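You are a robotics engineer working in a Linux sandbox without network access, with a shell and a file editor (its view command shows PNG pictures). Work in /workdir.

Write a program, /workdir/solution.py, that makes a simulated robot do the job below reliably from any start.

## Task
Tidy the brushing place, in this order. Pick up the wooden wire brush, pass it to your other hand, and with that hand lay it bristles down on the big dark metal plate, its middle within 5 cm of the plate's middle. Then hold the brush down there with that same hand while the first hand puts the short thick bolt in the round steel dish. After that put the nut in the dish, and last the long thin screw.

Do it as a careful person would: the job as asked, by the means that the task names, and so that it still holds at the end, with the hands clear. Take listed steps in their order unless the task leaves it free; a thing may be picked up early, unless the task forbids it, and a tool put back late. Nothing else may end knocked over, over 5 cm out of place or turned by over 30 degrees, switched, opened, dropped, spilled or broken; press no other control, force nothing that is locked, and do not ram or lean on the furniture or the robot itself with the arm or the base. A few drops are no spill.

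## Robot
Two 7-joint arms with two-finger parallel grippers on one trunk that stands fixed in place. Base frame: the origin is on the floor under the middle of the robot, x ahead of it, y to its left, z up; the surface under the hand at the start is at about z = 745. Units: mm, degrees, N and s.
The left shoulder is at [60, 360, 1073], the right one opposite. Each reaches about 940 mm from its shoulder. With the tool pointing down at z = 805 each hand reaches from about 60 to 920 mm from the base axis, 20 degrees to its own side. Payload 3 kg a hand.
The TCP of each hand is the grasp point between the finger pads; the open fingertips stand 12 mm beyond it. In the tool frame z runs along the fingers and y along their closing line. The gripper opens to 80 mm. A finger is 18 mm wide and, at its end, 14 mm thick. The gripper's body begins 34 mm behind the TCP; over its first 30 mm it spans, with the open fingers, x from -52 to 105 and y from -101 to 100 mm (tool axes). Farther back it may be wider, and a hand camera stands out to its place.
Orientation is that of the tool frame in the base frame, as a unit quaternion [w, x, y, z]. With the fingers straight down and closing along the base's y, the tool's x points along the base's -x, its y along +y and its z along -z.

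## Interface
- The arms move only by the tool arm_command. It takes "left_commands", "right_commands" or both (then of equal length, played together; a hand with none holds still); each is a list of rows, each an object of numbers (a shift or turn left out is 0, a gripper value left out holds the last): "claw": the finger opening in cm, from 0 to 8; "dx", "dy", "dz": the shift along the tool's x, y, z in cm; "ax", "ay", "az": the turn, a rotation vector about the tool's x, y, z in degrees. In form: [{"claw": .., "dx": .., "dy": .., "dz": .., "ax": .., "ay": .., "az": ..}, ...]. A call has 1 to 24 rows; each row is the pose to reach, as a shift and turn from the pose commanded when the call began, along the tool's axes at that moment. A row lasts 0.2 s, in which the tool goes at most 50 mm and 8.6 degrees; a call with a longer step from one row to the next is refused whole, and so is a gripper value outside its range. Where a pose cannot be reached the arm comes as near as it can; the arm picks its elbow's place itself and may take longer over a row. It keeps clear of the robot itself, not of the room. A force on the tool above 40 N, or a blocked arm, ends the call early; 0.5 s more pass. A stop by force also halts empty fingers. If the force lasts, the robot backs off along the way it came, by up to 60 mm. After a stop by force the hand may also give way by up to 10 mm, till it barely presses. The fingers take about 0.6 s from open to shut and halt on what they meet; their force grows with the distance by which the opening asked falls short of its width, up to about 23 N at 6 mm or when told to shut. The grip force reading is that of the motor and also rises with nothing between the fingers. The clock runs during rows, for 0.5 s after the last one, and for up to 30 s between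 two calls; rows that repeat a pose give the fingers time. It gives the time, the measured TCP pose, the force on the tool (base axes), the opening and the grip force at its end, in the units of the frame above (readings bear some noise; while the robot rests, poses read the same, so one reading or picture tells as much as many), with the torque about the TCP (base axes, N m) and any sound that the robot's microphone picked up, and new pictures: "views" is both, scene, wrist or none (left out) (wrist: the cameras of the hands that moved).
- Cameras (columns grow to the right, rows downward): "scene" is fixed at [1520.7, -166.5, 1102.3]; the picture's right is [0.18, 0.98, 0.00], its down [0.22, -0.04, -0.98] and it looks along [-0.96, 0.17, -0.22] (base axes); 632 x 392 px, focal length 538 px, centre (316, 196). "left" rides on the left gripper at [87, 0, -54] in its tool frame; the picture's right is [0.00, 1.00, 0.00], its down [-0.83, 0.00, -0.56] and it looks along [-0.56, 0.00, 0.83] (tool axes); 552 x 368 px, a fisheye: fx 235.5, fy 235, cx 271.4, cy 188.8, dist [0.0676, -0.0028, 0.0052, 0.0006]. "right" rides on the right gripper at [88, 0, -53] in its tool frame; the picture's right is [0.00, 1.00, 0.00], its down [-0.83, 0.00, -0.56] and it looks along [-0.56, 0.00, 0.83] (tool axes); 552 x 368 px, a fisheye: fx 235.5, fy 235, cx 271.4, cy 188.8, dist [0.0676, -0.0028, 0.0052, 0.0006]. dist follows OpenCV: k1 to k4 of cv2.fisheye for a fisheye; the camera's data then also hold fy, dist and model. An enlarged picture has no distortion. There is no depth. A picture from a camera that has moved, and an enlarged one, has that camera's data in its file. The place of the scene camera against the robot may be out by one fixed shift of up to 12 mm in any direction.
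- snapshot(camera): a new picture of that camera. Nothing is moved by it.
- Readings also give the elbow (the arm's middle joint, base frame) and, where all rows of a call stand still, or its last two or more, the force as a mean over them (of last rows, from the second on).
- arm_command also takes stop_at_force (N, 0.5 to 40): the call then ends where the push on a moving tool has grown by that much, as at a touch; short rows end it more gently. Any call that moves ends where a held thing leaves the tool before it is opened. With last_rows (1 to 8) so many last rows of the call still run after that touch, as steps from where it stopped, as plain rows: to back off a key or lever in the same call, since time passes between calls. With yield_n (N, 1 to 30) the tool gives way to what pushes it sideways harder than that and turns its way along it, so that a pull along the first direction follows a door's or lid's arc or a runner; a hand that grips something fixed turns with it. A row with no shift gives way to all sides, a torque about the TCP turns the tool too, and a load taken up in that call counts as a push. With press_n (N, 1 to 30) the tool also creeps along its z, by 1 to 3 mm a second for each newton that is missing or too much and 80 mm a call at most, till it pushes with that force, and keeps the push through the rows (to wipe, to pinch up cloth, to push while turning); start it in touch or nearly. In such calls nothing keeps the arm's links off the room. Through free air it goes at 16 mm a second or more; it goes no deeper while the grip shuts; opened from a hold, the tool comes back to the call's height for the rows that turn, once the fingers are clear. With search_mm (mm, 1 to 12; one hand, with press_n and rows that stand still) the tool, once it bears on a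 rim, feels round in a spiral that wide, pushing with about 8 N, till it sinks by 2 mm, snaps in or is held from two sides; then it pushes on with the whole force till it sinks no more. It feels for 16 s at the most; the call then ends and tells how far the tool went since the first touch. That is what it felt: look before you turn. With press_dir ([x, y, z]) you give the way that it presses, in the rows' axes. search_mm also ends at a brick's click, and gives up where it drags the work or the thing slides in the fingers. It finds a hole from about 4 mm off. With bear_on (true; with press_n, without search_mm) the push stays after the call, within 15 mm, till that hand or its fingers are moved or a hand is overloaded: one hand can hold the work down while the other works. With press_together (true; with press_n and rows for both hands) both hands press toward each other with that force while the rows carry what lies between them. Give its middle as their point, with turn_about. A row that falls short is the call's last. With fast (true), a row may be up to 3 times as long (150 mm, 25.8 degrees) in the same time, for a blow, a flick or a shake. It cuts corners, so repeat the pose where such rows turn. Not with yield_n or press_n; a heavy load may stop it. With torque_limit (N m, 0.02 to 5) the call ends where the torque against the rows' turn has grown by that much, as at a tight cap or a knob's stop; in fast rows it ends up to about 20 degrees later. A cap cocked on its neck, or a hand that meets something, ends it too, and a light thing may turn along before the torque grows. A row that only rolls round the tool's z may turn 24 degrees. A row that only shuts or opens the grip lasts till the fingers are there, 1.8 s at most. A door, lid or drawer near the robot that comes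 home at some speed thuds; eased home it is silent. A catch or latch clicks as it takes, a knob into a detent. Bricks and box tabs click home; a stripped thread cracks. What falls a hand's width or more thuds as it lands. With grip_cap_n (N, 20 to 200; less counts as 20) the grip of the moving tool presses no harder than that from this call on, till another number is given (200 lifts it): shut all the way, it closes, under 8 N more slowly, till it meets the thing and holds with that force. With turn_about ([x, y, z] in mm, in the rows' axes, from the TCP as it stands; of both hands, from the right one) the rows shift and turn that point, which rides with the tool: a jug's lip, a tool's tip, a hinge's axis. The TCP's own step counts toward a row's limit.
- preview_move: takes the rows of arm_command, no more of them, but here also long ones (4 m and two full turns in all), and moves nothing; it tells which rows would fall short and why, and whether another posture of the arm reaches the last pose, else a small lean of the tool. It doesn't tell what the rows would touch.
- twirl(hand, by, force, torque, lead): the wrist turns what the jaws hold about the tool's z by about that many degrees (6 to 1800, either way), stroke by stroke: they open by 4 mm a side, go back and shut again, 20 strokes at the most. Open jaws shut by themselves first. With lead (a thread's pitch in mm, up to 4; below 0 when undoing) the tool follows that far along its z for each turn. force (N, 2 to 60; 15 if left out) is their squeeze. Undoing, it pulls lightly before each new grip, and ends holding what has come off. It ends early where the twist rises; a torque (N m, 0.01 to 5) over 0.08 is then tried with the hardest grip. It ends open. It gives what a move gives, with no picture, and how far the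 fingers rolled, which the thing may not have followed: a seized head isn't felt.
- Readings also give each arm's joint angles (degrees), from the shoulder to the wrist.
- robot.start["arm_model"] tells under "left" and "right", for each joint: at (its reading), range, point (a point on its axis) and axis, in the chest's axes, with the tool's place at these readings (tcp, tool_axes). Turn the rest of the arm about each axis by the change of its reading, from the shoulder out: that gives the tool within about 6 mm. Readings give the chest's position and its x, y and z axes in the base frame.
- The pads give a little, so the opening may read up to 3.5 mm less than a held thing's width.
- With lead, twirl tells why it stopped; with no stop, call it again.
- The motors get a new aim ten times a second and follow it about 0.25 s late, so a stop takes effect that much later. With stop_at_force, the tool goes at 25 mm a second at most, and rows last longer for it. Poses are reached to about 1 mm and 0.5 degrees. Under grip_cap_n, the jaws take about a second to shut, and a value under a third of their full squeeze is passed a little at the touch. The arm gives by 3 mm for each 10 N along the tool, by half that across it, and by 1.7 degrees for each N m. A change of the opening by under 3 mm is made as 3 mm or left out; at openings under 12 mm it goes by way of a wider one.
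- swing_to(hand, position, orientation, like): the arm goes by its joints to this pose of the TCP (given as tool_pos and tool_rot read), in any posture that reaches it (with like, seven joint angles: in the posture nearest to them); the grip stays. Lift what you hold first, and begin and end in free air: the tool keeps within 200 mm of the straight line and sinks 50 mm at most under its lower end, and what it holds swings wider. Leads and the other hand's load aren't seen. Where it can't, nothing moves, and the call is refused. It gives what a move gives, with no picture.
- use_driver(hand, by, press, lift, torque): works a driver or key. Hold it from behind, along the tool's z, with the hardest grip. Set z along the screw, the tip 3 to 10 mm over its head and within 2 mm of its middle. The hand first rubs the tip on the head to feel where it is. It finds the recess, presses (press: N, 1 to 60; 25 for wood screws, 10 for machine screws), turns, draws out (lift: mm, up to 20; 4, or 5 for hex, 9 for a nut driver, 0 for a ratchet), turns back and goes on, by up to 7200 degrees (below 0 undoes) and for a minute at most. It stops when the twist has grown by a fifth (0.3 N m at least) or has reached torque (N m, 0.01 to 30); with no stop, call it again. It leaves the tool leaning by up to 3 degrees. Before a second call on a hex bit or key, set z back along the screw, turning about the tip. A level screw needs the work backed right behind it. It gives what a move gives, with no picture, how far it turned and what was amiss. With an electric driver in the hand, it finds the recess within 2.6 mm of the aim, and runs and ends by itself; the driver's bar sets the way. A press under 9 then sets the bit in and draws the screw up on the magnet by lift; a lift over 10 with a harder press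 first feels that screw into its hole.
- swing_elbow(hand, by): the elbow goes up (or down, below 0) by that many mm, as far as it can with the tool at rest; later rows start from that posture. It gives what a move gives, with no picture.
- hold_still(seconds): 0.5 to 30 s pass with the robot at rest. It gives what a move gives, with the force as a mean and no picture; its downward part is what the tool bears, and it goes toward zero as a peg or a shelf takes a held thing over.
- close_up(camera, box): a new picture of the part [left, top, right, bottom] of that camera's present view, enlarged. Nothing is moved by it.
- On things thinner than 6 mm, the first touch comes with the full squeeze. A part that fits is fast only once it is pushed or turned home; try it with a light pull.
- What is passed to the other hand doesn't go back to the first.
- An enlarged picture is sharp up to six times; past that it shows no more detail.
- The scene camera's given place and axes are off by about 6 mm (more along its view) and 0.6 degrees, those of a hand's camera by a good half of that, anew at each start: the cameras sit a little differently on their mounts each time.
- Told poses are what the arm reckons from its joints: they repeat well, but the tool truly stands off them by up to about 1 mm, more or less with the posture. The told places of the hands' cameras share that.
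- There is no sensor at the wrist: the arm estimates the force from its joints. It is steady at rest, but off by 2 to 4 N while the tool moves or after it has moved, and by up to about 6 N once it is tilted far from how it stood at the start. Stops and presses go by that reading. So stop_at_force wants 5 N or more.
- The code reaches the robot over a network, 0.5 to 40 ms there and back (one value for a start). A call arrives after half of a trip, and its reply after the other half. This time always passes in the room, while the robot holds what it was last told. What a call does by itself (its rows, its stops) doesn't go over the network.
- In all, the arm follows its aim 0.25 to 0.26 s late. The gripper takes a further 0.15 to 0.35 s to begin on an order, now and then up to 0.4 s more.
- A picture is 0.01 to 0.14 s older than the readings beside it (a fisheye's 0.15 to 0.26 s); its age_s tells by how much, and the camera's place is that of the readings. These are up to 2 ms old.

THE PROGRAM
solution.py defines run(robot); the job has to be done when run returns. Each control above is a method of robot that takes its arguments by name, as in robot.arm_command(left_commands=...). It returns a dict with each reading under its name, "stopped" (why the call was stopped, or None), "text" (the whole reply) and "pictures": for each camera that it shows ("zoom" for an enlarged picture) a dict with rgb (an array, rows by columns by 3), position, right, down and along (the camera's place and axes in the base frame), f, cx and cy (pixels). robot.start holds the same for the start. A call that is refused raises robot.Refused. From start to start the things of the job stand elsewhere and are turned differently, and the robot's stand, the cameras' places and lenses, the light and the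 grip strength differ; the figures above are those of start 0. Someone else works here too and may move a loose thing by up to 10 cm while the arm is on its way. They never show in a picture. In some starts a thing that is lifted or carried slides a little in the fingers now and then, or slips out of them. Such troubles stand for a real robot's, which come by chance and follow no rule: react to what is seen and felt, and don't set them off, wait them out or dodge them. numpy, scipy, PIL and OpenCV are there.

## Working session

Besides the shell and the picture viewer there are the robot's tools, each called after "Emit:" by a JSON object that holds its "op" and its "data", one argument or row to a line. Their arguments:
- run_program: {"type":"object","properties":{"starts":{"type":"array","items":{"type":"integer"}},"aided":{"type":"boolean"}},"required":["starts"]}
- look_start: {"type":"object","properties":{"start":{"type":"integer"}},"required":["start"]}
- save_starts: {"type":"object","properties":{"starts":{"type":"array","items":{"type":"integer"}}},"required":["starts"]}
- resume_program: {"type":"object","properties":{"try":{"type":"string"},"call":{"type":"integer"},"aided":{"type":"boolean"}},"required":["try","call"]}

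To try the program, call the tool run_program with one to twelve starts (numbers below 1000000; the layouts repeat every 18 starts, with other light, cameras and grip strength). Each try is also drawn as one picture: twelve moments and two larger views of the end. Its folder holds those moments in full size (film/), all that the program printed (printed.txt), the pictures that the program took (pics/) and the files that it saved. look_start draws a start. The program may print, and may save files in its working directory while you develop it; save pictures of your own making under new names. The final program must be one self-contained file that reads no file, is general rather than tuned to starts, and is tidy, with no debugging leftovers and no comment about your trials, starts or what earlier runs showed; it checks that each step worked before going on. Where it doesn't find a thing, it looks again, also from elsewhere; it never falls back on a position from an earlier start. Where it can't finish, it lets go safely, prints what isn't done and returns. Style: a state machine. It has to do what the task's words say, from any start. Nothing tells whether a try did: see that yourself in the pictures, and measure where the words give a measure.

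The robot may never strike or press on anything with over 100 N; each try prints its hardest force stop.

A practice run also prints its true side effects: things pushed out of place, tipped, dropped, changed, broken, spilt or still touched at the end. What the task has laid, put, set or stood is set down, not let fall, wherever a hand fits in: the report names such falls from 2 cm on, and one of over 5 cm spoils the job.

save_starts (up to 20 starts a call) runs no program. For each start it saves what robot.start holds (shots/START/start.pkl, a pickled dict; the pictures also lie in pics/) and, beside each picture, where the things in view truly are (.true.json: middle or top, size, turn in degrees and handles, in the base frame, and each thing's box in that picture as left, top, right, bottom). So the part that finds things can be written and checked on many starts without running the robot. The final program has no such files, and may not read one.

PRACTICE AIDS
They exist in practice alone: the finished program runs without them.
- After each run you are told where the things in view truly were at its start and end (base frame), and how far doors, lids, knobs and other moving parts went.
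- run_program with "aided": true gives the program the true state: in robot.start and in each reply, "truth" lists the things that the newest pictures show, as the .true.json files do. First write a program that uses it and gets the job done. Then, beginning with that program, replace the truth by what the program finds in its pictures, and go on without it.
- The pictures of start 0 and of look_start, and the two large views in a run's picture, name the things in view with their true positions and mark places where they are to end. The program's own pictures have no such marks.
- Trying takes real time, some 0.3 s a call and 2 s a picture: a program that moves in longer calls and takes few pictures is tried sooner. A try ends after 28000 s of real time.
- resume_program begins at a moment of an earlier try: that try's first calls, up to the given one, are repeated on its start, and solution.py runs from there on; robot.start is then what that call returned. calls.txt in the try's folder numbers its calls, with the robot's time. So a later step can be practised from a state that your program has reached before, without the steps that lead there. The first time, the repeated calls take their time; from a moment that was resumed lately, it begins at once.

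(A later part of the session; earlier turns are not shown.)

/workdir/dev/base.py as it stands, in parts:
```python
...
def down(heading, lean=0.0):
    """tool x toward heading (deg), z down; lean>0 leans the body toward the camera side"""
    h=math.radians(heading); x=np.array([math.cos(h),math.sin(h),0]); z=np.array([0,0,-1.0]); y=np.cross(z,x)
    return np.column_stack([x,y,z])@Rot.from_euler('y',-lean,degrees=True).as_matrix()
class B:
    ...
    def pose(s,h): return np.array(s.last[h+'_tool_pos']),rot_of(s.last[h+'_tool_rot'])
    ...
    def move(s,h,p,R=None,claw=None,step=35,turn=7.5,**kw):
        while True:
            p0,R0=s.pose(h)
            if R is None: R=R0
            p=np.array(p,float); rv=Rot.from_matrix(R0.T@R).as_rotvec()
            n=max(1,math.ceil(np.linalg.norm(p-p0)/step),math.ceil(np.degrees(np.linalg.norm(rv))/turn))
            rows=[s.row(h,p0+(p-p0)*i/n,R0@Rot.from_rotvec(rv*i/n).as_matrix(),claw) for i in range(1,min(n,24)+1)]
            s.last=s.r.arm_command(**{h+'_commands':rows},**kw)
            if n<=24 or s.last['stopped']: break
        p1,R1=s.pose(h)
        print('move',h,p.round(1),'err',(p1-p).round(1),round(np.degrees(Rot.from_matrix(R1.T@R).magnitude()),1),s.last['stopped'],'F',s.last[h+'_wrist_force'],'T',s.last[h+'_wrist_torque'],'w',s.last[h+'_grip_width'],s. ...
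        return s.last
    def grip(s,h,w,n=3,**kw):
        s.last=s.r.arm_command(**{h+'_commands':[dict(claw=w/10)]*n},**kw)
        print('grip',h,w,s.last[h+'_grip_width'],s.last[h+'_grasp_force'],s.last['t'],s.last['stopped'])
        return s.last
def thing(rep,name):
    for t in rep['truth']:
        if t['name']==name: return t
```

```bash
cd /workdir/runs/002_start0; ls . pics film; cut -c1-700 printed.txt | head -70; cat calls.txt | cut -c1-200
```

```text
.:
calls.txt
film
film.png
pics
printed.txt
solution.py

film:
00_0s.png
01_6s.png
02_6s.png
03_11s.png
04_11s.png
05_15s.png
06_15s.png
07_19s.png
08_19s.png
09_22s.png
10_22s.png
11_22s.png

pics:
000_left.json
000_left.png
000_right.json
000_right.png
000_scene.json
000_scene.png
004_right.json
004_right.png
005_zoom.json
005_zoom.png
008_right.json
008_right.png
010_right.json
010_right.png
010_scene.json
010_scene.png
012_right.json
012_right.png
012_scene.json
012_scene.png
013_zoom.json
013_zoom.png
014_left.json
014_left.png
023_left.json
023_left.png
023_scene.json
023_scene.png
024_left.json
024_left.png
024_scene.json
024_scene.png
025_zoom.json
025_zoom.png
dict_keys(['stopped', 'text', 't', 'left_tool_pos', 'left_tool_rot', 'left_wrist_force', 'left_wrist_torque', 'left_grip_width', 'left_grasp_force', 'left_joint angles', 'left_elbow', 'right_tool_pos', 'right_tool_rot', 'right_wrist_force', 'right_wrist_torque', 'right_grip_width', 'right_grasp_force', 'right_joint angles', 'right_elbow', 'chest position', 'chest axes', 'truth', 'pictures', 'arm_model'])
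[{'name': 'wire brush', 'centre': [671.0, 36.0, 765.0], 'size': [266.0, 30.0, 40.0], 'yaw': 22.0, 'tilt': 0, 'foot_top_z': [745.0, 785.0], 'handles': [[601.0, 7.0, 778.0]]}, {'name': 'cast plate', 'centre': [539.0, 383.0, 753.0], 'size': [440.0, 290.0, 16.0], 'yaw': 103.0, 'tilt': 0, 'foot_top_z': [745.0, 761.0]}, {'name': 'short bolt', 'centre': [622.0, -70.0, 750.0], 'size': [15.0, 13.0, 45.0], 'yaw': -90.0, 'tilt': 94, 'foot_top_z': [742.0, 758.0]}, {'name': 'steel parts dish', 'centre': [748.0, -241.0, 766.0], 'size': [150.0, 146.0, 42.0], 'yaw': 138.0, 'tilt': 0, 'foot_top_z': [745.0, 787.0]}, {'name': 'steel nut', 'centre': [408.0, -300.0, 748.0], 'size': [15.0, 13.0, 6.0], 'yaw': 65.0
{'stopped': None, 'text': 'right hand would fall short: row 1 (row 1: the arm is stretched; short by 62.0 mm and 0.0 degrees; no clear posture reaches the last pose from here)', 'right hand would fall short': 'row 1 (row 1: the arm is stretched; short by 62.0 mm and 0.0 degrees; no clear posture reaches the last pose from here)', 'truth': [{'name': 'wire brush', 'centre': [671.0, 36.0, 765.0], 'size': [266.0, 30.0, 40.0], 'yaw': 22.0, 'tilt': 0, 'foot_top_z': [745.0, 785.0], 'handles': [[601.0, 7.0, 778.0]]}, {'name': 'cast plate', 'centre': [539.0, 383.0, 753.0], 'size': [440.0, 290.0, 16.0], 'yaw': 103.0, 'tilt': 0, 'foot_top_z': [745.0, 761.0]}, {'name': 'short bolt', 'centre': [622.0, -7
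every row is in reach
move left [ 550.  350. 1050.] err [-0.1 -0.4  0.1] 0.2 None F [-0.8, -1.8, 0.6] T [0.1, -0.25, -0.02] w 79.9 [7.3, -8.5, -6.0, 131.6, -0.9, 56.9, 1.8]
move right [689.5  43.5 928. ] err [ 0.1 -0.1  0.4] 0.2 None F [-0.9, -0.2, 1.1] T [-0.08, -0.03, 0.03] w 50.0 [24.5, 45.6, 11.9, 72.2, -9.6, 63.4, 15.2]
t: 4.3
left_tool_pos: [549.8, 349.6, 1050.4]
left_tool_rot: [0.0, 0.001, 1.0, 0.001]
left_wrist_force: [0.0, 1.1, 1.0]
left_wrist_torque: [-0.24, -0.09, -0.1]
left_grip_width: 79.9
left_grasp_force: 0.0
left_joint angles: [7.3, -8.5, -6.0, 131.5, -1.1, 57.0, 2.0]
left_elbow: [94.9, 363.9, 1397.9]
right_tool_pos: [689.6, 43.4, 928.4]
right_tool_rot: [-0.001, -0.191, 0.982, -0.001]
right_wrist_force: [-0.9, -0.2, 1.1]
right_wrist_torque: [-0.08, -0.03, 0.03]
right_grip_width: 50.0
right_grasp_force: 0.1
right_joint angles: [24.5, 45.6, 11.9, 72.2, -9.6, 63.4, 15.2]
right_elbow: [310.2, -227.0, 1236.2]
right joints allow a turn about the tool's z of: [110.0, -240.0]
chest position: [-0.0, -0.1, 1073.0]
chest axes: [[1.0, 0.0, 0.0001], [0.0, 1.0, 0.0002], [-0.0001, -0.0002, 1.0]]
dict_keys(['stopped', 'text', 't', 'left_tool_pos', 'left_tool_rot', 'left_wrist_force', 'left_wrist_torque', 'left_grip_width', 'left_grasp_force', 'left_joint angles', 'left_elbow', 'right_tool_pos', 'right_tool_rot', 'right_wrist_force', 'right_wrist_torque', 'right_grip_width', 'right_grasp_force', 'right_joint angles', 'right_elbow', "right joints allow a turn about the tool's z of", 'chest position', 'chest axes', 'truth', 'pictures'])
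1.65 times; it has an f, cx and cy of its own
{'position': array([609.2,  11.9, 980.6]), 'right': array([-0.3745,  0.9272, -0.0023]), 'down': array([0.7679, 0.3115, 0.5599]), 'along': array([ 0.5198,  0.2079, -0.8286]), 'f': 387.6, 'cx': 265.4, 'cy': 345.0, 'age_s': 0.227, 'rgb': (552, 552, 3)}
move right [652.5  28.5 828. ] err [ 0.1  1.  -0.2] 0.5 None F [0.0, -0.5, 1.1] T [0.07, 0.26, 0.07] w 50.0 [25.4, 42.4, 8.8, 97.0, -14.4, 31.3, 21.3]
move right [652.5  28.5 778. ] err [-0.2 -0.6 -0.5] 0.5 None F [0.1, -0.3, 0.3] T [-0.03, 0.04, 0.14] w 50.0 [26.4, 48.3, 7.4, 94.8, -15.5, 28.1, 21.6]
grip right 0 20.4 23.5 9.9 None
move right [652.5  28.5 838. ] err [-0.2  0.2 -0.3] 0.5 None F [-0.1, -0.5, -1.4] T [-0.03, 0.25, -0.07] w 20.1 [25.3, 41.4, 9.0, 96.7, -13.8, 33.6, 20.7]
[{'name': 'wire brush', 'centre': [671.0, 35.0, 822.0], 'size': [266.0, 30.0, 40.0], 'yaw': 23.0, 'tilt': 13, 'foot_top_z': [774.0, 871.0], 'handles': [[605.0, 8.0, 851.0]]}, {'name': 'cast plate', 'centre': [539.0, 383.0, 753.0], 'size': [440.0, 290.0, 16.0], 'yaw': 103.0, 'tilt': 0, 'foot_top_z': [745.0, 761.0]}, {'name': 'short bolt', 'centre': [622.0, -70.0, 750.0], 'size': [15.0, 13.0, 45.0], 'yaw': -90.0, 'tilt': 94, 'foot_top_z': [742.0, 758.0]}, {'name': 'steel parts dish', 'centre': [748.0, -241.0, 766.0], 'size': [150.0, 146.0, 42.0], 'yaw': 138.0, 'tilt': 0, 'foot_top_z': [745.0, 787.0]}, {'name': 'steel nut', 'centre': [408.0, -300.0, 748.0], 'size': [15.0, 13.0, 6.0], 'yaw': 65.
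t: 12.4
left_tool_pos: [549.9, 350.0, 1050.2]
left_tool_rot: [0.0, 0.0, 1.0, 0.0]
left_wrist_force: [0.6, 0.4, 2.0]
left_mean force: [0.43, 0.37, 1.97]
left_wrist_torque: [-0.12, -0.02, -0.12]
left_grip_width: 79.9
left_grasp_force: 0.1
left_joint angles: [7.3, -8.5, -6.0, 131.5, -1.1, 57.0, 2.0]
left_elbow: [94.9, 363.9, 1397.9]
right_tool_pos: [652.3, 28.5, 837.8]
right_tool_rot: [0.084, -0.189, 0.978, 0.014]
right_wrist_force: [0.7, 0.8, -0.8]
right_mean force: [0.53, 0.41, -0.93]
right_wrist_torque: [-0.18, 0.26, 0.04]
right_grip_width: 20.1
right_grasp_force: 23.6
right_joint angles: [25.6, 41.3, 8.7, 96.9, -14.2, 33.2, 21.0]
right_elbow: [298.0, -232.1, 1256.0]
chest position: [0.1, 0.1, 1073.0]
chest axes: [[1.0, 0.0, 0.0], [0.0, 1.0, 0.0], [0.0, 0.0, 1.0]]
move right [600. -60. 850.] err [ 0.2 -0.3 -0.1] 0.7 None F [0.9, 1.3, -1.8] T [-0.02, 0.32, 0.07] w 20.1 [-5.6, 33.6, 33.5, 116.1, -16.8, 31.5, -53.3]
[{'name': 'wire brush', 'centre': [600.0, -41.0, 835.0], 'size': [266.0, 30.0, 40.0], 'yaw': 91.0, 'tilt': 12, 'foot_top_z': [787.0, 882.0], 'handles': [[601.0, -113.0, 863.0]]}, {'name': 'cast plate', 'centre': [539.0, 383.0, 753.0], 'size': [440.0, 290.0, 16.0], 'yaw': 103.0, 'tilt': 0, 'foot_top_z': [745.0, 761.0]}, {'name': 'short bolt', 'centre': [622.0, -70.0, 750.0], 'size': [15.0, 13.0, 45.0], 'yaw': -90.0, 'tilt': 94, 'foot_top_z': [742.0, 758.0]}, {'name': 'steel parts dish', 'centre': [748.0, -241.0, 766.0], 'size': [150.0, 146.0, 42.0], 'yaw': 138.0, 'tilt': 0, 'foot_top_z': [745.0, 787.0]}, {'name': 'steel nut', 'centre': [408.0, -300.0, 748.0], 'size': [15.0, 13.0, 6.0], 'yaw':
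move left [600. 140. 930.] err [0.2 0.  0.5] 0.1 None F [0.5, -2.2, 0.5] T [0.16, 0.02, -0.01] w 59.8 [15.0, 15.2, 5.6, 122.0, 12.2, 40.1, -78.9]
160 every row is in reach
140 every row is in reach
130 every row is in reach
120 every row is in reach
110 every row is in reach
100 every row is in reach
90 every row is in reach
80 every row is in reach
move left [600.  70. 910.] err [ 0.2 -0.4 -0.7] 0.2 None F [1.7, 1.1, -0.7] T [-0.22, 0.14, -0.02] w 59.8 [19.8, 21.3, 7.3, 116.7, 10.0, 38.1, -71.0]
move left [600.  70. 850.] err [-0.2  0.2  0.3] 0.1 None F [-0.4, -1.1, 0.5] T [0.08, -0.07, 0.01] w 59.8 [19.5, 27.9, 7.8, 117.0, 10.1, 31.3, -72.1]
1 0.1 s preview_move
2 0.1 s preview_move
3 1.8 s arm_command
4 4.3 s arm_command
5 4.3 s close_up
6 5.7 s arm_command
7 8.2 s arm_command
8 9.9 s arm_command
9 10.8 s arm_command
10 12.4 s hold_still
11 14.9 s arm_command
12 14.9 s close_up
13 18.1 s arm_command
14 18.1 s preview_move
15 18.1 s preview_move
16 18.2 s preview_move
17 18.2 s preview_move
18 18.2 s preview_move
19 18.2 s preview_move
20 18.3 s preview_move
21 18.3 s preview_move
22 19.4 s arm_command
23 22.3 s arm_command
24 22.4 s close_up
```

View /workdir/runs/002_start0/film.png

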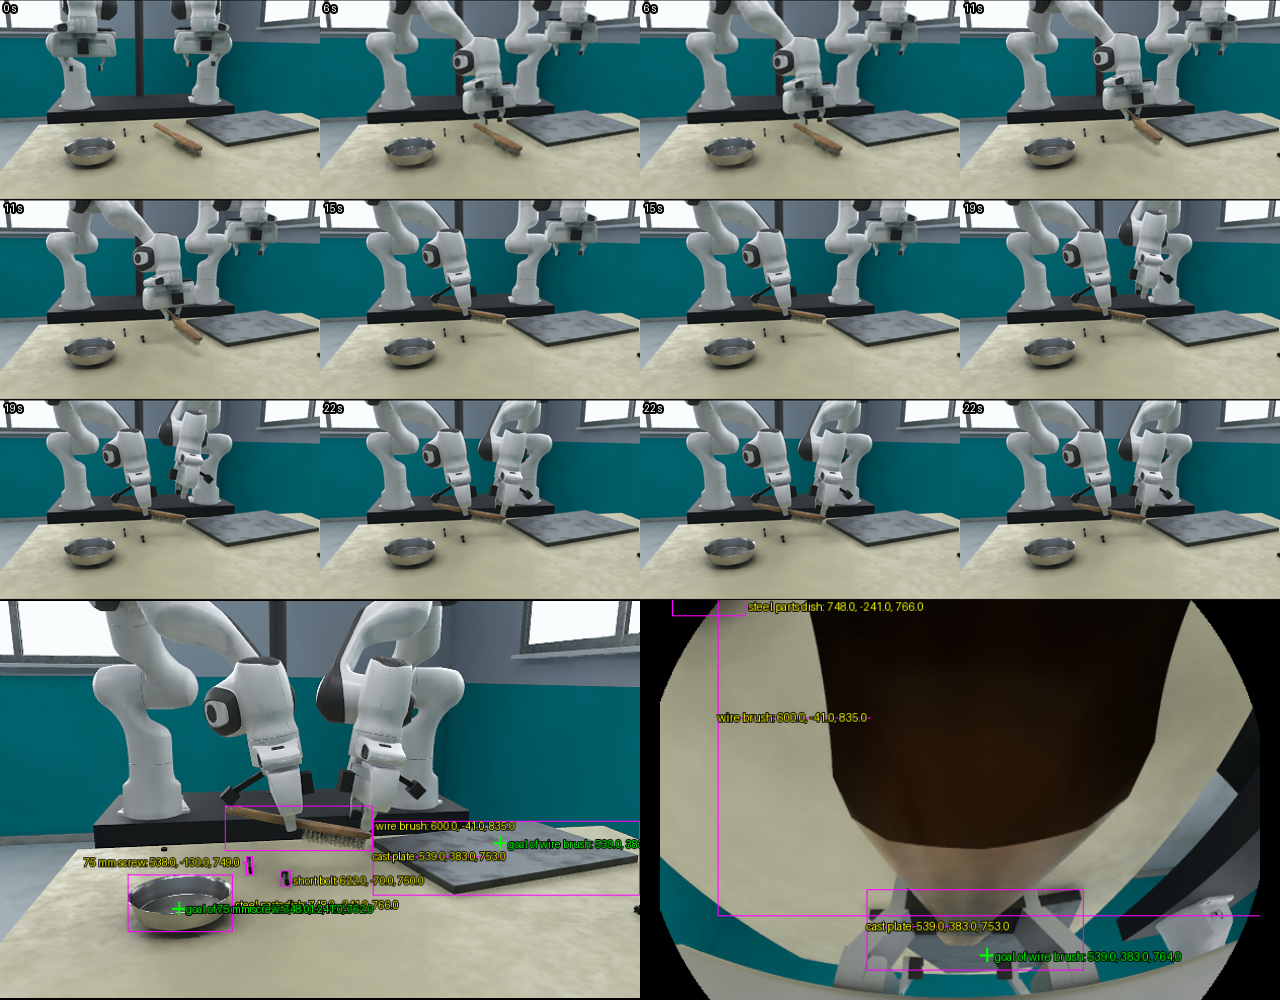

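```bash
cd /workdir/runs/002_start0/pics; python3 -c "
from PIL import Image
a=[Image.open(f) for f in ['005_zoom.png','025_zoom.png','023_left.png']]
W=Image.new('RGB',(sum(i.width for i in a),max(i.height for i in a)));x=0
for i in a: W.paste(i,(x,0));x+=i.width
W.save('/tmp/v.png')"
cd /workdir; cat > dev/p2.py <<'E'
def run(robot):
    b=B(robot)
    b.move('left',[550,400,1050],down(180))
    for s in [0,10,20,30,40,50,60,70,80,90,100,115]:
        t=thing(b.last,'wire brush'); c=np.array(t['centre']); c[2]=778; yaw=t['yaw']
        u=np.array([math.cos(math.radians(yaw)),math.sin(math.radians(yaw)),0])
        g=c+s*u; hd=180+yaw
        b.move('right',g+[0,0,50],down(hd),claw=50)
        b.move('right',g,step=15)
        r=b.grip('right',0); w=r['right_grip_width']
        f0=robot.hold_still(seconds=1)['right_mean force']
        b.move('right',g+[0,0,40],step=15)
        t1=thing(b.last,'wire brush')
        r=robot.hold_still(seconds=4); t2=thing(r,'wire brush')
        print('RES',s,w,r['right_grasp_force'],t1['tilt'],t1['centre'],t2['tilt'],t2['centre'],t2['handles'],f0,r['right_mean force'])
        b.move('right',g,step=10)
        b.grip('right',50)
        b.move('right',g+[0,0,50])
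E
cat dev/base.py dev/p2.py > solution.py
```

```text
(no output)
```

View /tmp/v.png

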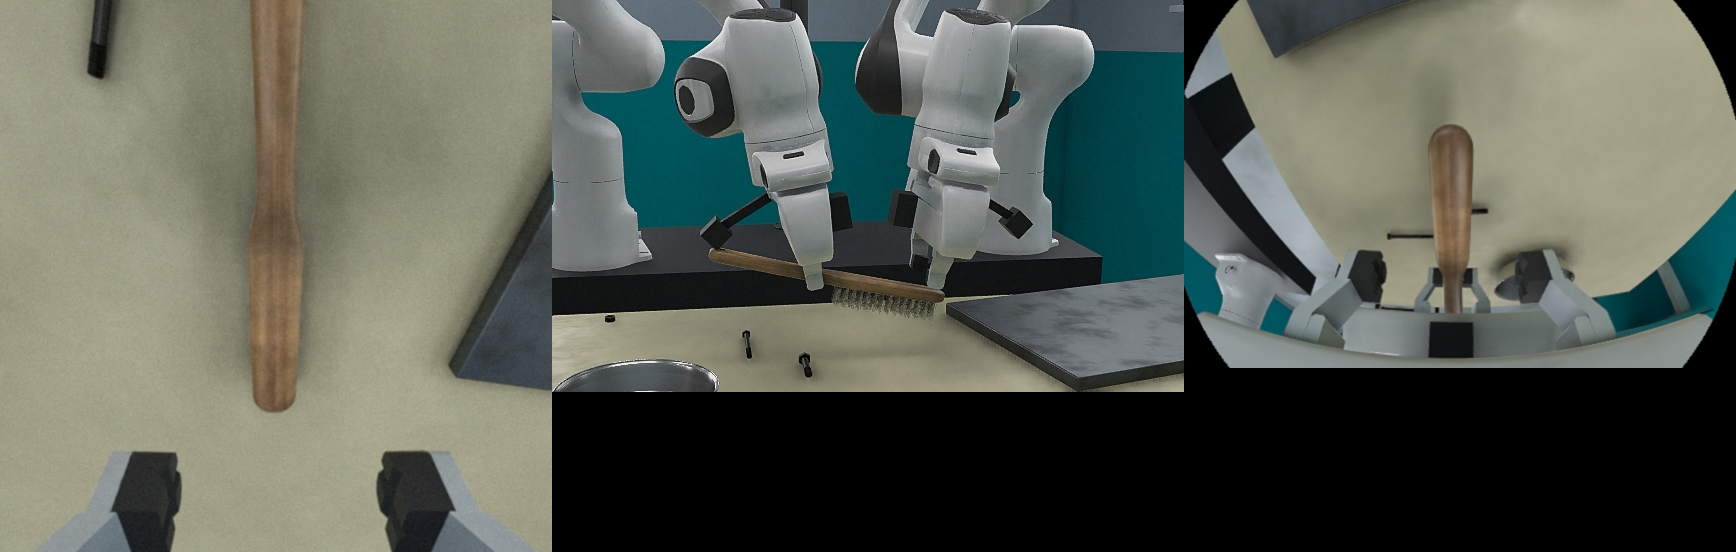

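Emit:
{"op": "run_program", "data": {
  "starts": [9,17],
  "aided": true
}}

```text
start 9: the program ran to its end; ended at 183 s after 109 calls; force stops 0; side effects: none; picture: runs/003_start9/film.png
truly, at the start (base frame, mm): wire brush middle [650.0, -70.0, 765.0], turned 0.0 degrees; cast plate middle [556.0, 297.0, 753.0], turned 55.0 degrees; short bolt middle [622.0, -170.0, 750.0], turned -90.0 degrees; steel parts dish middle [705.0, -378.0, 766.0], turned -109.0 degrees; steel nut middle [446.0, -162.0, 748.0], turned -61.0 degrees; 75 mm screw middle [538.0, -230.0, 749.0], turned -90.0 degrees
truly, at the end (base frame, mm): wire brush middle [668.0, -7.0, 765.0], turned 2.0 degrees; cast plate middle [556.0, 297.0, 753.0], turned 55.0 degrees; short bolt middle [622.0, -170.0, 750.0], turned -90.0 degrees; steel parts dish middle [705.0, -378.0, 766.0], turned -109.0 degrees; steel nut middle [446.0, -162.0, 748.0], turned -61.0 degrees; 75 mm screw middle [538.0, -230.0, 749.0], turned -90.0 degrees; grease brush middle [850.0, 430.0, 753.0], turned -90.0 degrees
 err [0.3 0.1 0.3] 0.2 None F [-2.7, 1.0, -2.5] T [-0.23, -0.31, -0.03] w 29.5 [23.3, 63.7, 6.8, 55.5, -7.1, 61.1, 35.6]
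RES 90 29.5 40.2 0 [669.0, 5.0, 805.0] 0 [669.0, 6.0, 805.0] [[593.0, 13.0, 818.0]] [-1.36, -2.39, -0.64] [-2.64, 0.92, -2.11]
move right [757.5  -4.4 778. ] err [-0.1 -0.1 -0.1] 0.0 None F [-0.9, -0.2, -0.8] T [-0.05, -0.19, 0.08] w 29.5 [23.6, 68.3, 6.4, 53.3, -7.2, 58.8, 35.5]
grip right 50 49.5 0.0 152.4 None
move right [757.5  -4.4 828. ] err [0.5 0.  0.1] 0.0 None F [-0.6, 1.4, -1.3] T [-0.2, -0.08, -0.01] w 49.5 [23.4, 62.7, 6.6, 55.9, -6.9, 61.7, 35.4]
move right [767.5  -5.5 828. ] err [-0.1 -0.4  0.1] 0.5 None F [-1.7, -0.2, -2.2] T [-0.18, -0.23, -0.01] w 49.5 [23.2, 66.1, 6.6, 49.6, -6.4, 64.9, 35.0]
move right [767.5  -5.5 778. ] err [0.3 0.5 0.2] 0.1 None F [-0.6, 2.8, -1.7] T [-0.3, -0.07, 0.01] w 49.5 [23.7, 72.6, 6.2, 45.0, -6.4, 62.9, 34.8]
grip right 0 29.5 39.8 157.2 None
move right [767.5  -5.5 818. ] err [-0.9 -0.3 -1.3] 0.1 None F [-0.7, -0.6, -1.6] T [0.02, -0.16, -0.02] w 29.5 [23.4, 66.9, 6.3, 49.9, -6.3, 63.8, 35.0]
RES 100 29.5 40.2 0 [667.0, 4.0, 803.0] 0 [667.0, 4.0, 804.0] [[592.0, 12.0, 817.0]] [-0.55, 2.87, -1.5] [-1.17, -0.36, -1.91]
move right [767.5  -5.5 778. ] err [0.7 0.2 1.2] 0.2 None F [-1.2, 0.6, -2.3] T [-0.16, -0.34, 0.04] w 29.5 [23.8, 72.3, 6.0, 45.4, -6.3, 62.6, 34.8]
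grip right 50 50.6 0.0 167.2 None
move right [767.5  -5.5 828. ] err [-0.4 -0.1 -0.6] 0.1 None F [-1.4, 1.1, -1.5] T [-0.37, -0.18, 0.07] w 50.6 [23.5, 65.8, 6.2, 50.2, -6.1, 64.4, 34.9]
move right [783.4  -7.  828. ] err [-0.1  1.   1.6] 0.3 None F [-1.9, -0.7, -1.0] T [-0.1, -0.22, -0.03] w 50.6 [24.0, 75.2, 6.0, 32.5, -5.9, 72.5, 33.1]
move right [783.4  -7.  778. ] err [-1.6 -1.9 -0.8] 0.4 None F [-3.2, 0.3, 0.3] T [-0.11, -0.34, 0.09] w 50.6 [24.8, 84.1, 4.3, 23.8, -4.3, 71.8, 32.4]
grip right 0 29.7 39.6 172.0 None
move right [783.4  -7.  818. ] err [ 0.6  1.5 -1.2] 0.2 None F [-2.7, -1.3, -1.0] T [-0.1, -0.27, 0.09] w 29.7 [25.7, 76.6, 1.2, 31.8, -1.1, 71.3, 32.1]
RES 115 29.7 39.8 0 [671.0, 8.0, 805.0] 0 [672.0, 8.0, 805.0] [[596.0, 17.0, 818.0]] [-3.64, 0.93, 0.66] [-3.01, 0.75, -0.14]
move right [783.4  -7.  778. ] err [-0.2 -0.4 11. ] 0.2 None F [-1.3, 0.3, -2.7] T [-0.1, -0.19, 0.01] w 29.7 [26.0, 82.2, 0.0, 25.6, 0.1, 71.8, 31.7]
grip right 50 49.7 0.0 182.0 None
move right [783.4  -7.  828. ] err [-0.1  0.   0.1] 0.0 None F [-0.5, 1.5, -2.4] T [-0.32, -0.05, -0.06] w 49.7 [26.2, 73.5, -0.6, 35.8, 0.7, 70.5, 31.6]

start 17: the program ran to its end; ended at 180 s after 109 calls; force stops 0; side effects: none; picture: runs/003_start17/film.png
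truly, at the start (base frame, mm): wire brush middle [550.0, -100.0, 765.0], turned -1.0 degrees; cast plate middle [504.0, 215.0, 753.0], turned -100.0 degrees; short bolt middle [622.0, -220.0, 750.0], turned -90.0 degrees; steel parts dish middle [800.0, -226.0, 766.0], turned -169.0 degrees; steel nut middle [709.0, -458.0, 748.0], turned 29.0 degrees; 75 mm screw middle [538.0, -280.0, 749.0], turned -90.0 degrees
truly, at the end (base frame, mm): wire brush middle [552.0, -103.0, 765.0], turned -1.0 degrees; cast plate middle [504.0, 215.0, 753.0], turned -100.0 degrees; short bolt middle [622.0, -220.0, 750.0], turned -90.0 degrees; steel parts dish middle [800.0, -226.0, 766.0], turned -169.0 degrees; steel nut middle [709.0, -458.0, 748.0], turned 29.0 degrees; 75 mm screw middle [538.0, -280.0, 749.0], turned -90.0 degrees; grease brush middle [850.0, 380.0, 753.0], turned -90.0 degrees
 T [-0.04, 0.05, -0.08] w 29.6 [10.0, 36.5, 14.4, 107.6, -14.0, 37.7, 33.5]
RES 90 29.6 21.2 0 [551.0, -103.0, 805.0] 0 [551.0, -102.0, 805.0] [[475.0, -101.0, 818.0]] [-1.19, 0.85, 2.18] [-0.55, -0.56, -2.22]
move right [ 640.  -103.6  778. ] err [0.9 0.2 0.9] 0.1 None F [0.1, 1.4, -0.4] T [-0.07, 0.01, 0.12] w 29.6 [11.2, 41.2, 12.9, 106.2, -15.2, 34.2, 34.3]
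grip right 50 49.7 0.0 150.1 None
move right [ 640.  -103.6  828. ] err [-0.9  0.5 -0.2] 0.0 None F [0.5, 0.1, -0.4] T [-0.06, 0.15, 0.1] w 49.7 [9.9, 35.3, 14.7, 107.8, -13.0, 38.8, 32.9]
move right [ 651.  -103.7  828. ] err [-0.3 -0.6  0. ] 0.3 None F [-1.1, 1.2, 0.2] T [-0.3, -0.05, -0.04] w 49.7 [10.1, 36.5, 14.1, 105.4, -13.2, 39.6, 33.0]
move right [ 651.  -103.7  778. ] err [0.6 0.6 0.3] 0.4 None F [-0.7, 1.4, 0.6] T [-0.22, -0.07, 0.1] w 49.7 [11.7, 42.4, 12.2, 103.7, -14.9, 35.3, 34.2]
grip right 0 29.9 20.9 154.5 None
move right [ 651.  -103.7  818. ] err [-0.4 -0.3 -0.2] 0.2 None F [0.0, 0.9, -2.6] T [-0.22, -0.07, -0.16] w 29.9 [11.0, 37.5, 13.2, 105.4, -13.6, 38.4, 33.4]
RES 100 29.9 21.3 0 [551.0, -103.0, 805.0] 0 [551.0, -103.0, 805.0] [[475.0, -102.0, 818.0]] [-0.68, 1.37, 0.96] [0.77, 0.68, -2.37]
move right [ 651.  -103.7  778. ] err [ 0.5 -0.3  0.5] 0.0 None F [-0.6, 0.7, -0.1] T [-0.2, 0.1, 0.06] w 29.9 [12.0, 42.2, 11.8, 103.9, -14.7, 35.0, 34.1]
grip right 50 49.9 0.0 164.6 None
move right [ 651.  -103.7  828. ] err [ 0.2 -0.1  0.2] 0.0 None F [-1.1, 2.9, 0.7] T [-0.47, 0.01, 0.02] w 49.9 [9.6, 36.6, 14.8, 105.4, -14.5, 39.5, 33.9]
move right [ 666. -105.  828.] err [0.  0.2 0.4] 0.3 None F [-0.9, 0.2, 0.8] T [-0.21, -0.08, 0.08] w 49.9 [9.3, 38.6, 14.8, 101.6, -13.9, 41.7, 32.6]
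move right [ 666. -105.  778.] err [0.1 0.1 0.3] 0.1 None F [-0.6, 1.6, 0.9] T [-0.29, -0.12, 0.19] w 49.9 [10.5, 44.3, 13.1, 100.2, -15.3, 37.4, 33.4]
grip right 0 29.9 20.7 169.2 None
move right [ 666. -105.  818.] err [-0.2 -0.3 -0.5] 0.2 None F [-0.3, 1.2, -1.3] T [-0.2, -0.12, -0.03] w 29.9 [9.8, 39.6, 14.1, 101.7, -14.1, 40.4, 32.7]
RES 115 29.9 20.5 0 [551.0, -104.0, 805.0] 0 [551.0, -103.0, 805.0] [[475.0, -102.0, 818.0]] [0.3, 2.15, 0.83] [-0.18, 1.63, -1.39]
move right [ 666. -105.  778.] err [0.3 0.6 0.9] 0.5 None F [0.7, 1.1, 2.7] T [-0.04, 0.22, 0.17] w 29.9 [10.7, 44.3, 13.0, 99.9, -14.7, 37.8, 33.0]
grip right 50 49.9 0.0 179.2 None
move right [ 666. -105.  828.] err [-0.5  0.5  0.1] 0.2 None F [-1.1, -1.1, -0.7] T [-0.06, -0.02, 0.07] w 49.9 [9.8, 38.5, 14.2, 101.9, -13.2, 41.5, 32.1]
```

```bash
cd /workdir/runs; grep RES 003_start9/printed.txt | cut -c1-150; grep RES 003_start17/printed.txt| cut -c1-150
```

```text
RES 0 0.0 31.1 0 [670.0, 5.0, 765.0] 0 [670.0, 5.0, 765.0] [[595.0, 13.0, 778.0]] [-0.46, 0.53, -0.46] [-1.77, 1.62, -1.91]
RES 10 29.7 39.6 0 [671.0, 5.0, 806.0] 0 [671.0, 5.0, 806.0] [[595.0, 13.0, 819.0]] [-1.08, 0.4, -0.55] [-2.25, 1.18, -1.88]
RES 20 29.7 39.8 0 [670.0, 5.0, 805.0] 0 [670.0, 5.0, 805.0] [[594.0, 13.0, 818.0]] [-0.15, 1.1, -1.98] [-2.4, 2.58, -1.46]
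RES 30 29.5 40.2 0 [668.0, 5.0, 804.0] 0 [669.0, 5.0, 805.0] [[593.0, 13.0, 818.0]] [-2.41, 0.73, -0.48] [-0.89, 0.49, -1.19]
RES 40 29.3 40.4 0 [668.0, 5.0, 805.0] 0 [668.0, 5.0, 805.0] [[592.0, 12.0, 818.0]] [0.2, 1.85, 1.28] [-2.35, 1.6, -1.12]
RES 50 29.5 40.2 0 [668.0, 5.0, 806.0] 0 [668.0, 5.0, 806.0] [[592.0, 13.0, 818.0]] [-3.5, 1.32, -1.28] [-0.37, -0.49, -1.25]
RES 60 29.5 40.1 0 [668.0, 6.0, 805.0] 0 [668.0, 6.0, 805.0] [[592.0, 13.0, 818.0]] [-3.28, 2.39, -2.04] [-1.03, 2.1, -1.28]
RES 70 29.5 40.1 0 [668.0, 5.0, 805.0] 0 [668.0, 5.0, 805.0] [[592.0, 13.0, 818.0]] [-2.87, -0.35, -2.68] [-1.75, 0.46, -1.26]
RES 80 29.3 40.1 0 [668.0, 5.0, 804.0] 0 [668.0, 5.0, 805.0] [[592.0, 13.0, 817.0]] [-1.73, 1.11, -1.57] [-2.11, 0.49, -2.37]
RES 90 29.5 40.2 0 [669.0, 5.0, 805.0] 0 [669.0, 6.0, 805.0] [[593.0, 13.0, 818.0]] [-1.36, -2.39, -0.64] [-2.64, 0.92, -2.11]
RES 100 29.5 40.2 0 [667.0, 4.0, 803.0] 0 [667.0, 4.0, 804.0] [[592.0, 12.0, 817.0]] [-0.55, 2.87, -1.5] [-1.17, -0.36, -1.91]
RES 115 29.7 39.8 0 [671.0, 8.0, 805.0] 0 [672.0, 8.0, 805.0] [[596.0, 17.0, 818.0]] [-3.64, 0.93, 0.66] [-3.01, 0.75, -0.14]
RES 0 28.3 21.1 0 [551.0, -101.0, 805.0] 0 [551.0, -101.0, 805.0] [[475.0, -99.0, 818.0]] [-1.55, 1.05, 1.33] [-0.85, 1.38, -2.04]
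RES 10 29.9 21.4 0 [551.0, -100.0, 806.0] 0 [551.0, -100.0, 805.0] [[475.0, -98.0, 818.0]] [-1.02, 2.4, 0.94] [-1.06, 2.03, -3.24]
RES 20 29.9 21.4 0 [552.0, -100.0, 806.0] 0 [552.0, -100.0, 805.0] [[476.0, -98.0, 818.0]] [-0.58, 1.14, -0.45] [-0.78, 0.68, -3.11]
RES 30 29.6 21.1 0 [551.0, -100.0, 805.0] 0 [552.0, -100.0, 804.0] [[476.0, -97.0, 817.0]] [-1.93, 0.28, 0.65] [0.25, 2.03, -2.48]
RES 40 29.6 21.0 0 [551.0, -100.0, 805.0] 0 [551.0, -100.0, 805.0] [[475.0, -97.0, 818.0]] [0.44, 0.99, -0.42] [-0.56, 0.28, -2.67]
RES 50 29.6 21.6 0 [550.0, -101.0, 804.0] 0 [550.0, -101.0, 804.0] [[474.0, -98.0, 817.0]] [-0.87, 0.43, 3.97] [-0.49, 1.05, -1.93]
RES 60 29.6 21.5 0 [552.0, -100.0, 806.0] 0 [552.0, -100.0, 806.0] [[476.0, -97.0, 818.0]] [-1.06, 0.73, 1.38] [-1.66, 1.35, -2.12]
RES 70 29.6 21.4 0 [549.0, -99.0, 805.0] 0 [550.0, -99.0, 805.0] [[474.0, -96.0, 818.0]] [-0.12, 1.66, 1.42] [0.03, 0.38, -2.13]
RES 80 29.6 21.2 1 [551.0, -101.0, 805.0] 1 [551.0, -101.0, 804.0] [[475.0, -99.0, 817.0]] [-1.23, 1.28, 1.46] [-0.97, 3.08, -0.86]
RES 90 29.6 21.2 0 [551.0, -103.0, 805.0] 0 [551.0, -102.0, 805.0] [[475.0, -101.0, 818.0]] [-1.19, 0.85, 2.18] [-0.55, -0.56, -2.22]
RES 100 29.9 21.3 0 [551.0, -103.0, 805.0] 0 [551.0, -103.0, 805.0] [[475.0, -102.0, 818.0]] [-0.68, 1.37, 0.96] [0.77, 0.68, -2.37]
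RES 115 29.9 20.5 0 [551.0, -104.0, 805.0] 0 [551.0, -103.0, 805.0] [[475.0, -102.0, 818.0]] [0.3, 2.15, 0.83] [-0.18, 1.63, -1.39]
```

```bash
cd /workdir; cat > dev/p3.py <<'E'
SH={'left':np.array([60,360,1073.]),'right':np.array([60,-360,1073.])}
def stretch(h,p,R):
    z=R[:,2]; v=np.array(p)-207*z-SH[h]; a=v@z; r=np.linalg.norm(v-a*z)
    return math.hypot(a,r-88)
def tool(hd,lean=0,roll=0): return down(hd,lean)@Rot.from_euler('x',roll,degrees=True).as_matrix() if False else Rot.from_rotvec(np.radians(roll)*unit(hd)).as_matrix()@down(hd,lean)
def unit(a): return np.array([math.cos(math.radians(a)),math.sin(math.radians(a)),0])
def tr(b,n):
    t=thing(b.last,n)
    if t: b.mem[n]=t
    return b.mem.get(n)
def show(b,tag,n):
    t=tr(b,n); print('TR',tag,b.last['t'],n,t['centre'],t['yaw'],t['tilt'],t.get('handles'),'| R',b.last['right_tool_pos'],b.last['right_grip_width'],'L',b.last['left_tool_pos'],b.last['left_grip_width'],b.last['stopped'],b.last.get('sound'))
def run(robot):
    b=B(robot); b.mem={}
    b.move('left',[480,300,1100],down(180)); b.move('right',[430,-250,1100],down(180),views='both')
    for t in b.last['truth']: b.mem[t['name']]=t
    N='wire brush'
    for k in range(4):
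        t=tr(b,N); c=np.array(t['centre']); c[2]=778; u=unit(t['yaw']); rad=c-SH['right']; rad[2]=0
        tipfirst=u@rad<0
        s=108 if tipfirst else 8; hd=t['yaw']+(0 if tipfirst else 180); g=c+s*u
        cands=[(abs(l-(18 if tipfirst else 12))+2*abs(r),l,r) for l in range(10,26 if tipfirst else 17) for r in range(-16,17,2) if stretch('right',g,tool(hd,l,r))<708]
        if not cands: print('OUT OF REACH',g); return
        _,l,r=min(cands); R=tool(hd,l,r); print('plan',tipfirst,l,r)
        b.move('right',g+[0,0,150]+20*unit(hd),tool(hd,l),claw=80,views='wrist'); show(b,'hover',N)
        if np.linalg.norm(np.array(tr(b,N)['centre'])[:2]-c[:2])>3: print('MOVED at hover'); continue
        b.move('right',g-45*R[:,2],R,claw=56,views='wrist'); show(b,'pre',N)
        if np.linalg.norm(np.array(tr(b,N)['centre'])[:2]-c[:2])>3: print('MOVED at pre'); b.move('right',g+[0,0,150]); continue
        b.move('right',g,R,stop_at_force=8); b.grip('right',0); show(b,'grip',N)
        if b.last['right_grip_width']>25: break
        print('MISSED'); b.grip('right',60); b.move('right',g+[0,0,150])
    b.move('right',g+[0,0,45],tool(hd,l),step=15); show(b,'lift',N)
    H=np.array([600,-20,825.])
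    b.move('right',H,tool(270,l),step=25,turn=6,views='both'); show(b,'carried',N)
    if b.last['right_grip_width']<15: print('LOST',b.last['text']); return
    ll=14 if tipfirst else 20; sl=8 if tipfirst else 108
    RL=tool(90,ll); G=H+[0,100,0]
    b.move('left',G+[0,40,110],RL,claw=60,views='wrist'); show(b,'lhover',N)
    b.move('left',G-40*RL[:,2],RL,views='wrist')
    b.move('left',G,RL,stop_at_force=8); b.grip('left',0); show(b,'both',N)
    if b.last['left_grip_width']<15: print('LOST',b.last['text']); return
    b.grip('right',60); show(b,'released',N)
    b.move('right',H-60*tool(270,l)[:,2]); b.move('right',[550,-300,1000],down(200),views='both'); show(b,'away',N)
    P=np.array(tr(b,'cast plate')['centre']); P[2]=794
    rad=SH['left']-P; hd=math.degrees(math.atan2(rad[1],rad[0]))%360
    if np.linalg.norm(rad[:2])<700: hd=120
    G=P+unit(hd)*(-sl if tipfirst else sl); RL=tool(hd,ll)
    b.move('left',G+[0,0,30],RL,step=25,turn=6,views='wrist'); show(b,'over',N)
    if b.last['left_grip_width']<15: print('LOST',b.last['text']); return
    b.move('left',G-[0,0,6],stop_at_force=6); show(b,'down',N)
    b.grip('left',60); show(b,'laid',N)
    b.move('left',G-50*RL[:,2])
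    t=tr(b,N); Q=np.array(t['centre'])+60*unit(t['yaw']); Q[2]=801+12
    b.move('left',Q+[0,0,110],down(hd),claw=80,views='wrist'); show(b,'look',N)
    b.move('left',Q+[0,0,15],down(hd),claw=0); b.grip('left',0)
    b.move('left',Q+[0,0,-4],stop_at_force=6)
    b.last=robot.arm_command(left_commands=[{}]*5,press_n=10,bear_on=True); print(b.last['text']); show(b,'held',N)
    for n,off in [('short bolt',28),('steel nut',-28),('75 mm screw',0)]:
        for k in range(4):
            if tr(b,n) is None: print('UNKNOWN',n); return
            c=np.array(tr(b,n)['centre']); c[2]=757
            b.move('right',c+[0,0,120],down(180),claw=80,views='wrist'); show(b,'hover',n)
            if np.linalg.norm(np.array(tr(b,n)['centre'])[:2]-c[:2])>3: print('MOVED at hover'); continue
            b.move('right',c+[0,0,35],claw=32,views='wrist'); show(b,'pre',n)
            if np.linalg.norm(np.array(tr(b,n)['centre'])[:2]-c[:2])>3: print('MOVED at pre'); continue
            b.move('right',c-[0,0,3],stop_at_force=6); print(b.last['stopped'])
            b.move('right',b.pose('right')[0]+[0,0,1]); b.grip('right',0); show(b,'grip',n)
            if b.last['right_grip_width']<2: print('MISSED'); b.grip('right',32); b.move('right',c+[0,0,120]); continue
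            b.move('right',c+[0,0,50],step=15,views='wrist'); show(b,'lift',n)
            D=np.array(tr(b,'steel parts dish')['centre']); D[2]=760; rad=SH['right']-D; hd=math.degrees(math.atan2(rad[1],rad[0]))%360
            G=D+off*unit(hd+90)+(15 if off else 25)*unit(hd)
            l=min(l for l in range(0,40) if stretch('right',G,down(hd,l))<708); print('dish lean',l)
            if b.last['right_grip_width']>2: b.move('right',G+[0,0,48],down(hd,l),step=25,views='wrist'); show(b,'over',n)
            if b.last['right_grip_width']<2: print('LOST',b.last['text']); b.grip('right',32); b.move('right',b.pose('right')[0]+[0,0,100],views='both');show(b,'lost',n); continue
            b.move('right',G-[0,0,3],stop_at_force=6); show(b,'down',n)
            b.grip('right',b.last['right_grip_width']+10); b.move('right',G+[0,0,50]); b.move('right',D+[0,0,130]+20*unit(hd),down(hd,l+5),claw=80,views='wrist'); show(b,'in',n); show(b,'dish','steel parts dish')
            break
        if n=='short bolt':
            print('LF',b.last['left_wrist_force']); b.move('left',Q+[0,0,150]); show(b,'freed',N)
E
sed -i "s/^        print('move',h/        if s.last['stopped'] or np.linalg.norm(p1-p)>3: print('move',h/" dev/base.py
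cat dev/base.py dev/p3.py > solution.py
```

```text
(no output)
```

Emit:
{"op": "run_program", "data": {
  "starts": [2],
  "aided": true
}}

```text
start 2: the program ran to its end; ended at 30 s after 16 calls; force stops 0; side effects: none; picture: runs/004_start2/film.png
truly, at the start (base frame, mm): wire brush middle [657.0, -95.0, 765.0], turned -168.0 degrees; cast plate middle [523.0, 215.0, 753.0], turned 76.0 degrees; short bolt middle [622.0, -170.0, 750.0], turned -90.0 degrees; steel parts dish middle [907.0, -194.0, 766.0], turned 112.0 degrees; steel nut middle [417.0, -296.0, 748.0], turned -95.0 degrees; 75 mm screw middle [538.0, -230.0, 749.0], turned -90.0 degrees
truly, at the end (base frame, mm): wire brush middle [562.0, 147.0, 781.0], turned -74.0 degrees; cast plate middle [523.0, 215.0, 753.0], turned 76.0 degrees; short bolt middle [622.0, -170.0, 750.0], turned -90.0 degrees; steel parts dish middle [907.0, -194.0, 766.0], turned 112.0 degrees; steel nut middle [417.0, -296.0, 748.0], turned -95.0 degrees; 75 mm screw middle [538.0, -230.0, 749.0], turned -90.0 degrees; grease brush middle [850.0, 430.0, 753.0], turned -90.0 degrees
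e brush [657.0, -95.0, 765.0] -168.0 0 [[731.0, -79.0, 778.0]] | R [551.4, -117.5, 777.9] 29.4 L [480.3, 300.1, 1099.9] 80.0 None None
TR lift 11.8 wire brush [657.0, -96.0, 810.0] -168.0 1 [[731.0, -80.0, 823.0]] | R [551.3, -118.4, 822.5] 29.4 L [480.4, 300.1, 1099.9] 80.0 None None
TR carried 15.1 wire brush [600.0, 88.0, 813.0] -90.0 0 [[599.0, 164.0, 826.0]] | R [599.9, -19.9, 825.6] 29.4 L [480.2, 300.2, 1099.9] 80.0 None None
TR lhover 18.3 wire brush [599.0, 89.0, 813.0] -90.0 0 [[599.0, 165.0, 826.0]] | R [600.0, -19.2, 825.8] 29.4 L [599.9, 119.7, 935.4] 60.2 None None
grip left 0 29.8 38.9 23.4 None
TR both 23.4 wire brush [599.0, 89.0, 813.0] -90.0 0 [[599.0, 165.0, 826.0]] | R [600.2, -19.5, 825.6] 29.4 L [599.9, 80.2, 825.0] 29.8 None None
grip right 60 59.5 0.1 25.0 None
TR released 25.0 wire brush [599.0, 89.0, 812.0] -90.0 0 [[599.0, 165.0, 825.0]] | R [600.2, -19.5, 825.6] 59.5 L [599.9, 80.2, 824.6] 29.8 None None
TR away 28.6 wire brush [599.0, 88.0, 812.0] -90.0 0 [[599.0, 164.0, 825.0]] | R [550.2, -300.3, 1000.7] 59.5 L [599.9, 79.4, 824.1] 29.8 None None
move left [527.  208.1 824. ] err [ 4.5 -8.6  0. ] 1.8 stopped in row 6 (left hand): the held thing left the tool; the commanded pose is now the measured one F [-0.7, -0.3, 1.6] T [-0.07, 0.1, -0.14] w 0.0 [21.8, 17.8, -0.2, 140.9, 41.6, 13.9, -80.1]
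TR over 30.4 wire brush [562.0, 147.0, 781.0] -74.0 0 [[541.0, 220.0, 794.0]] | R [551.2, -299.8, 1000.7] 59.5 L [531.5, 199.5, 824.0] 0.0 stopped in row 6 (left hand): the held thing left the tool; the commanded pose is now the measured one None
LOST t: 30.4
left_tool_pos: [531.5, 199.5, 824.0]
left_tool_rot: [0.105, 0.51, 0.852, -0.063]
left_wrist_force: [-0.7, -0.3, 1.6]
left_wrist_torque: [-0.07, 0.1, -0.14]
left_grip_width: 0.0
left_grasp_force: 30.5
left_joint angles: [21.8, 17.8, -0.2, 140.9, 41.6, 13.9, -80.1]
left_elbow: [222.9, 295.0, 1349.2]
right_tool_pos: [551.2, -299.8, 1000.7]
right_tool_rot: [0.001, -0.173, 0.985, 0.001]
right_wrist_force: [0.0, -1.2, -0.1]
right_wrist_torque: [0.11, -0.09, -0.06]
right_grip_width: 59.5
right_grasp_force: 0.1
right_joint angles: [-99.6, 13.1, 107.7, 134.0, -15.9, 51.1, -1.2]
right_elbow: [129.8, -419.0, 1386.0]
left joints allow a turn about the tool's z of: [210.0, -210.0]
chest position: [-0.0, 0.1, 1073.0]
chest axes: [[1.0, 0.0001, -0.0001], [-0.0001, 1.0, 0.0], [0.0001, 0.0, 1.0]]
stopped in row 6 (left hand): the held thing left the tool; the commanded pose is now the measured one
```

```bash
cd /workdir; sed -i "s/print('LOST',b.last\['text'\])/print('LOST',b.last['stopped'],[l for l in b.last['text'].split(chr(10)) if 'sound' in l or 'thud' in l]); b.last=robot.hold_still(seconds=2); print('TRUTH',[(t['name'],t['centre'],t['yaw'],t['tilt']) for t in b.last['truth'] if 'plate' not in t['name']])/" dev/p3.py; sed -i "s/print(b.last\['text'\]); show(b,'held',N)/print('PRESS',b.last['left_wrist_force'],b.last['text'].split(chr(10))[-2:]); show(b,'held',N)/" dev/p3.py; cat dev/base.py dev/p3.py > solution.py
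```

```text
(no output)
```

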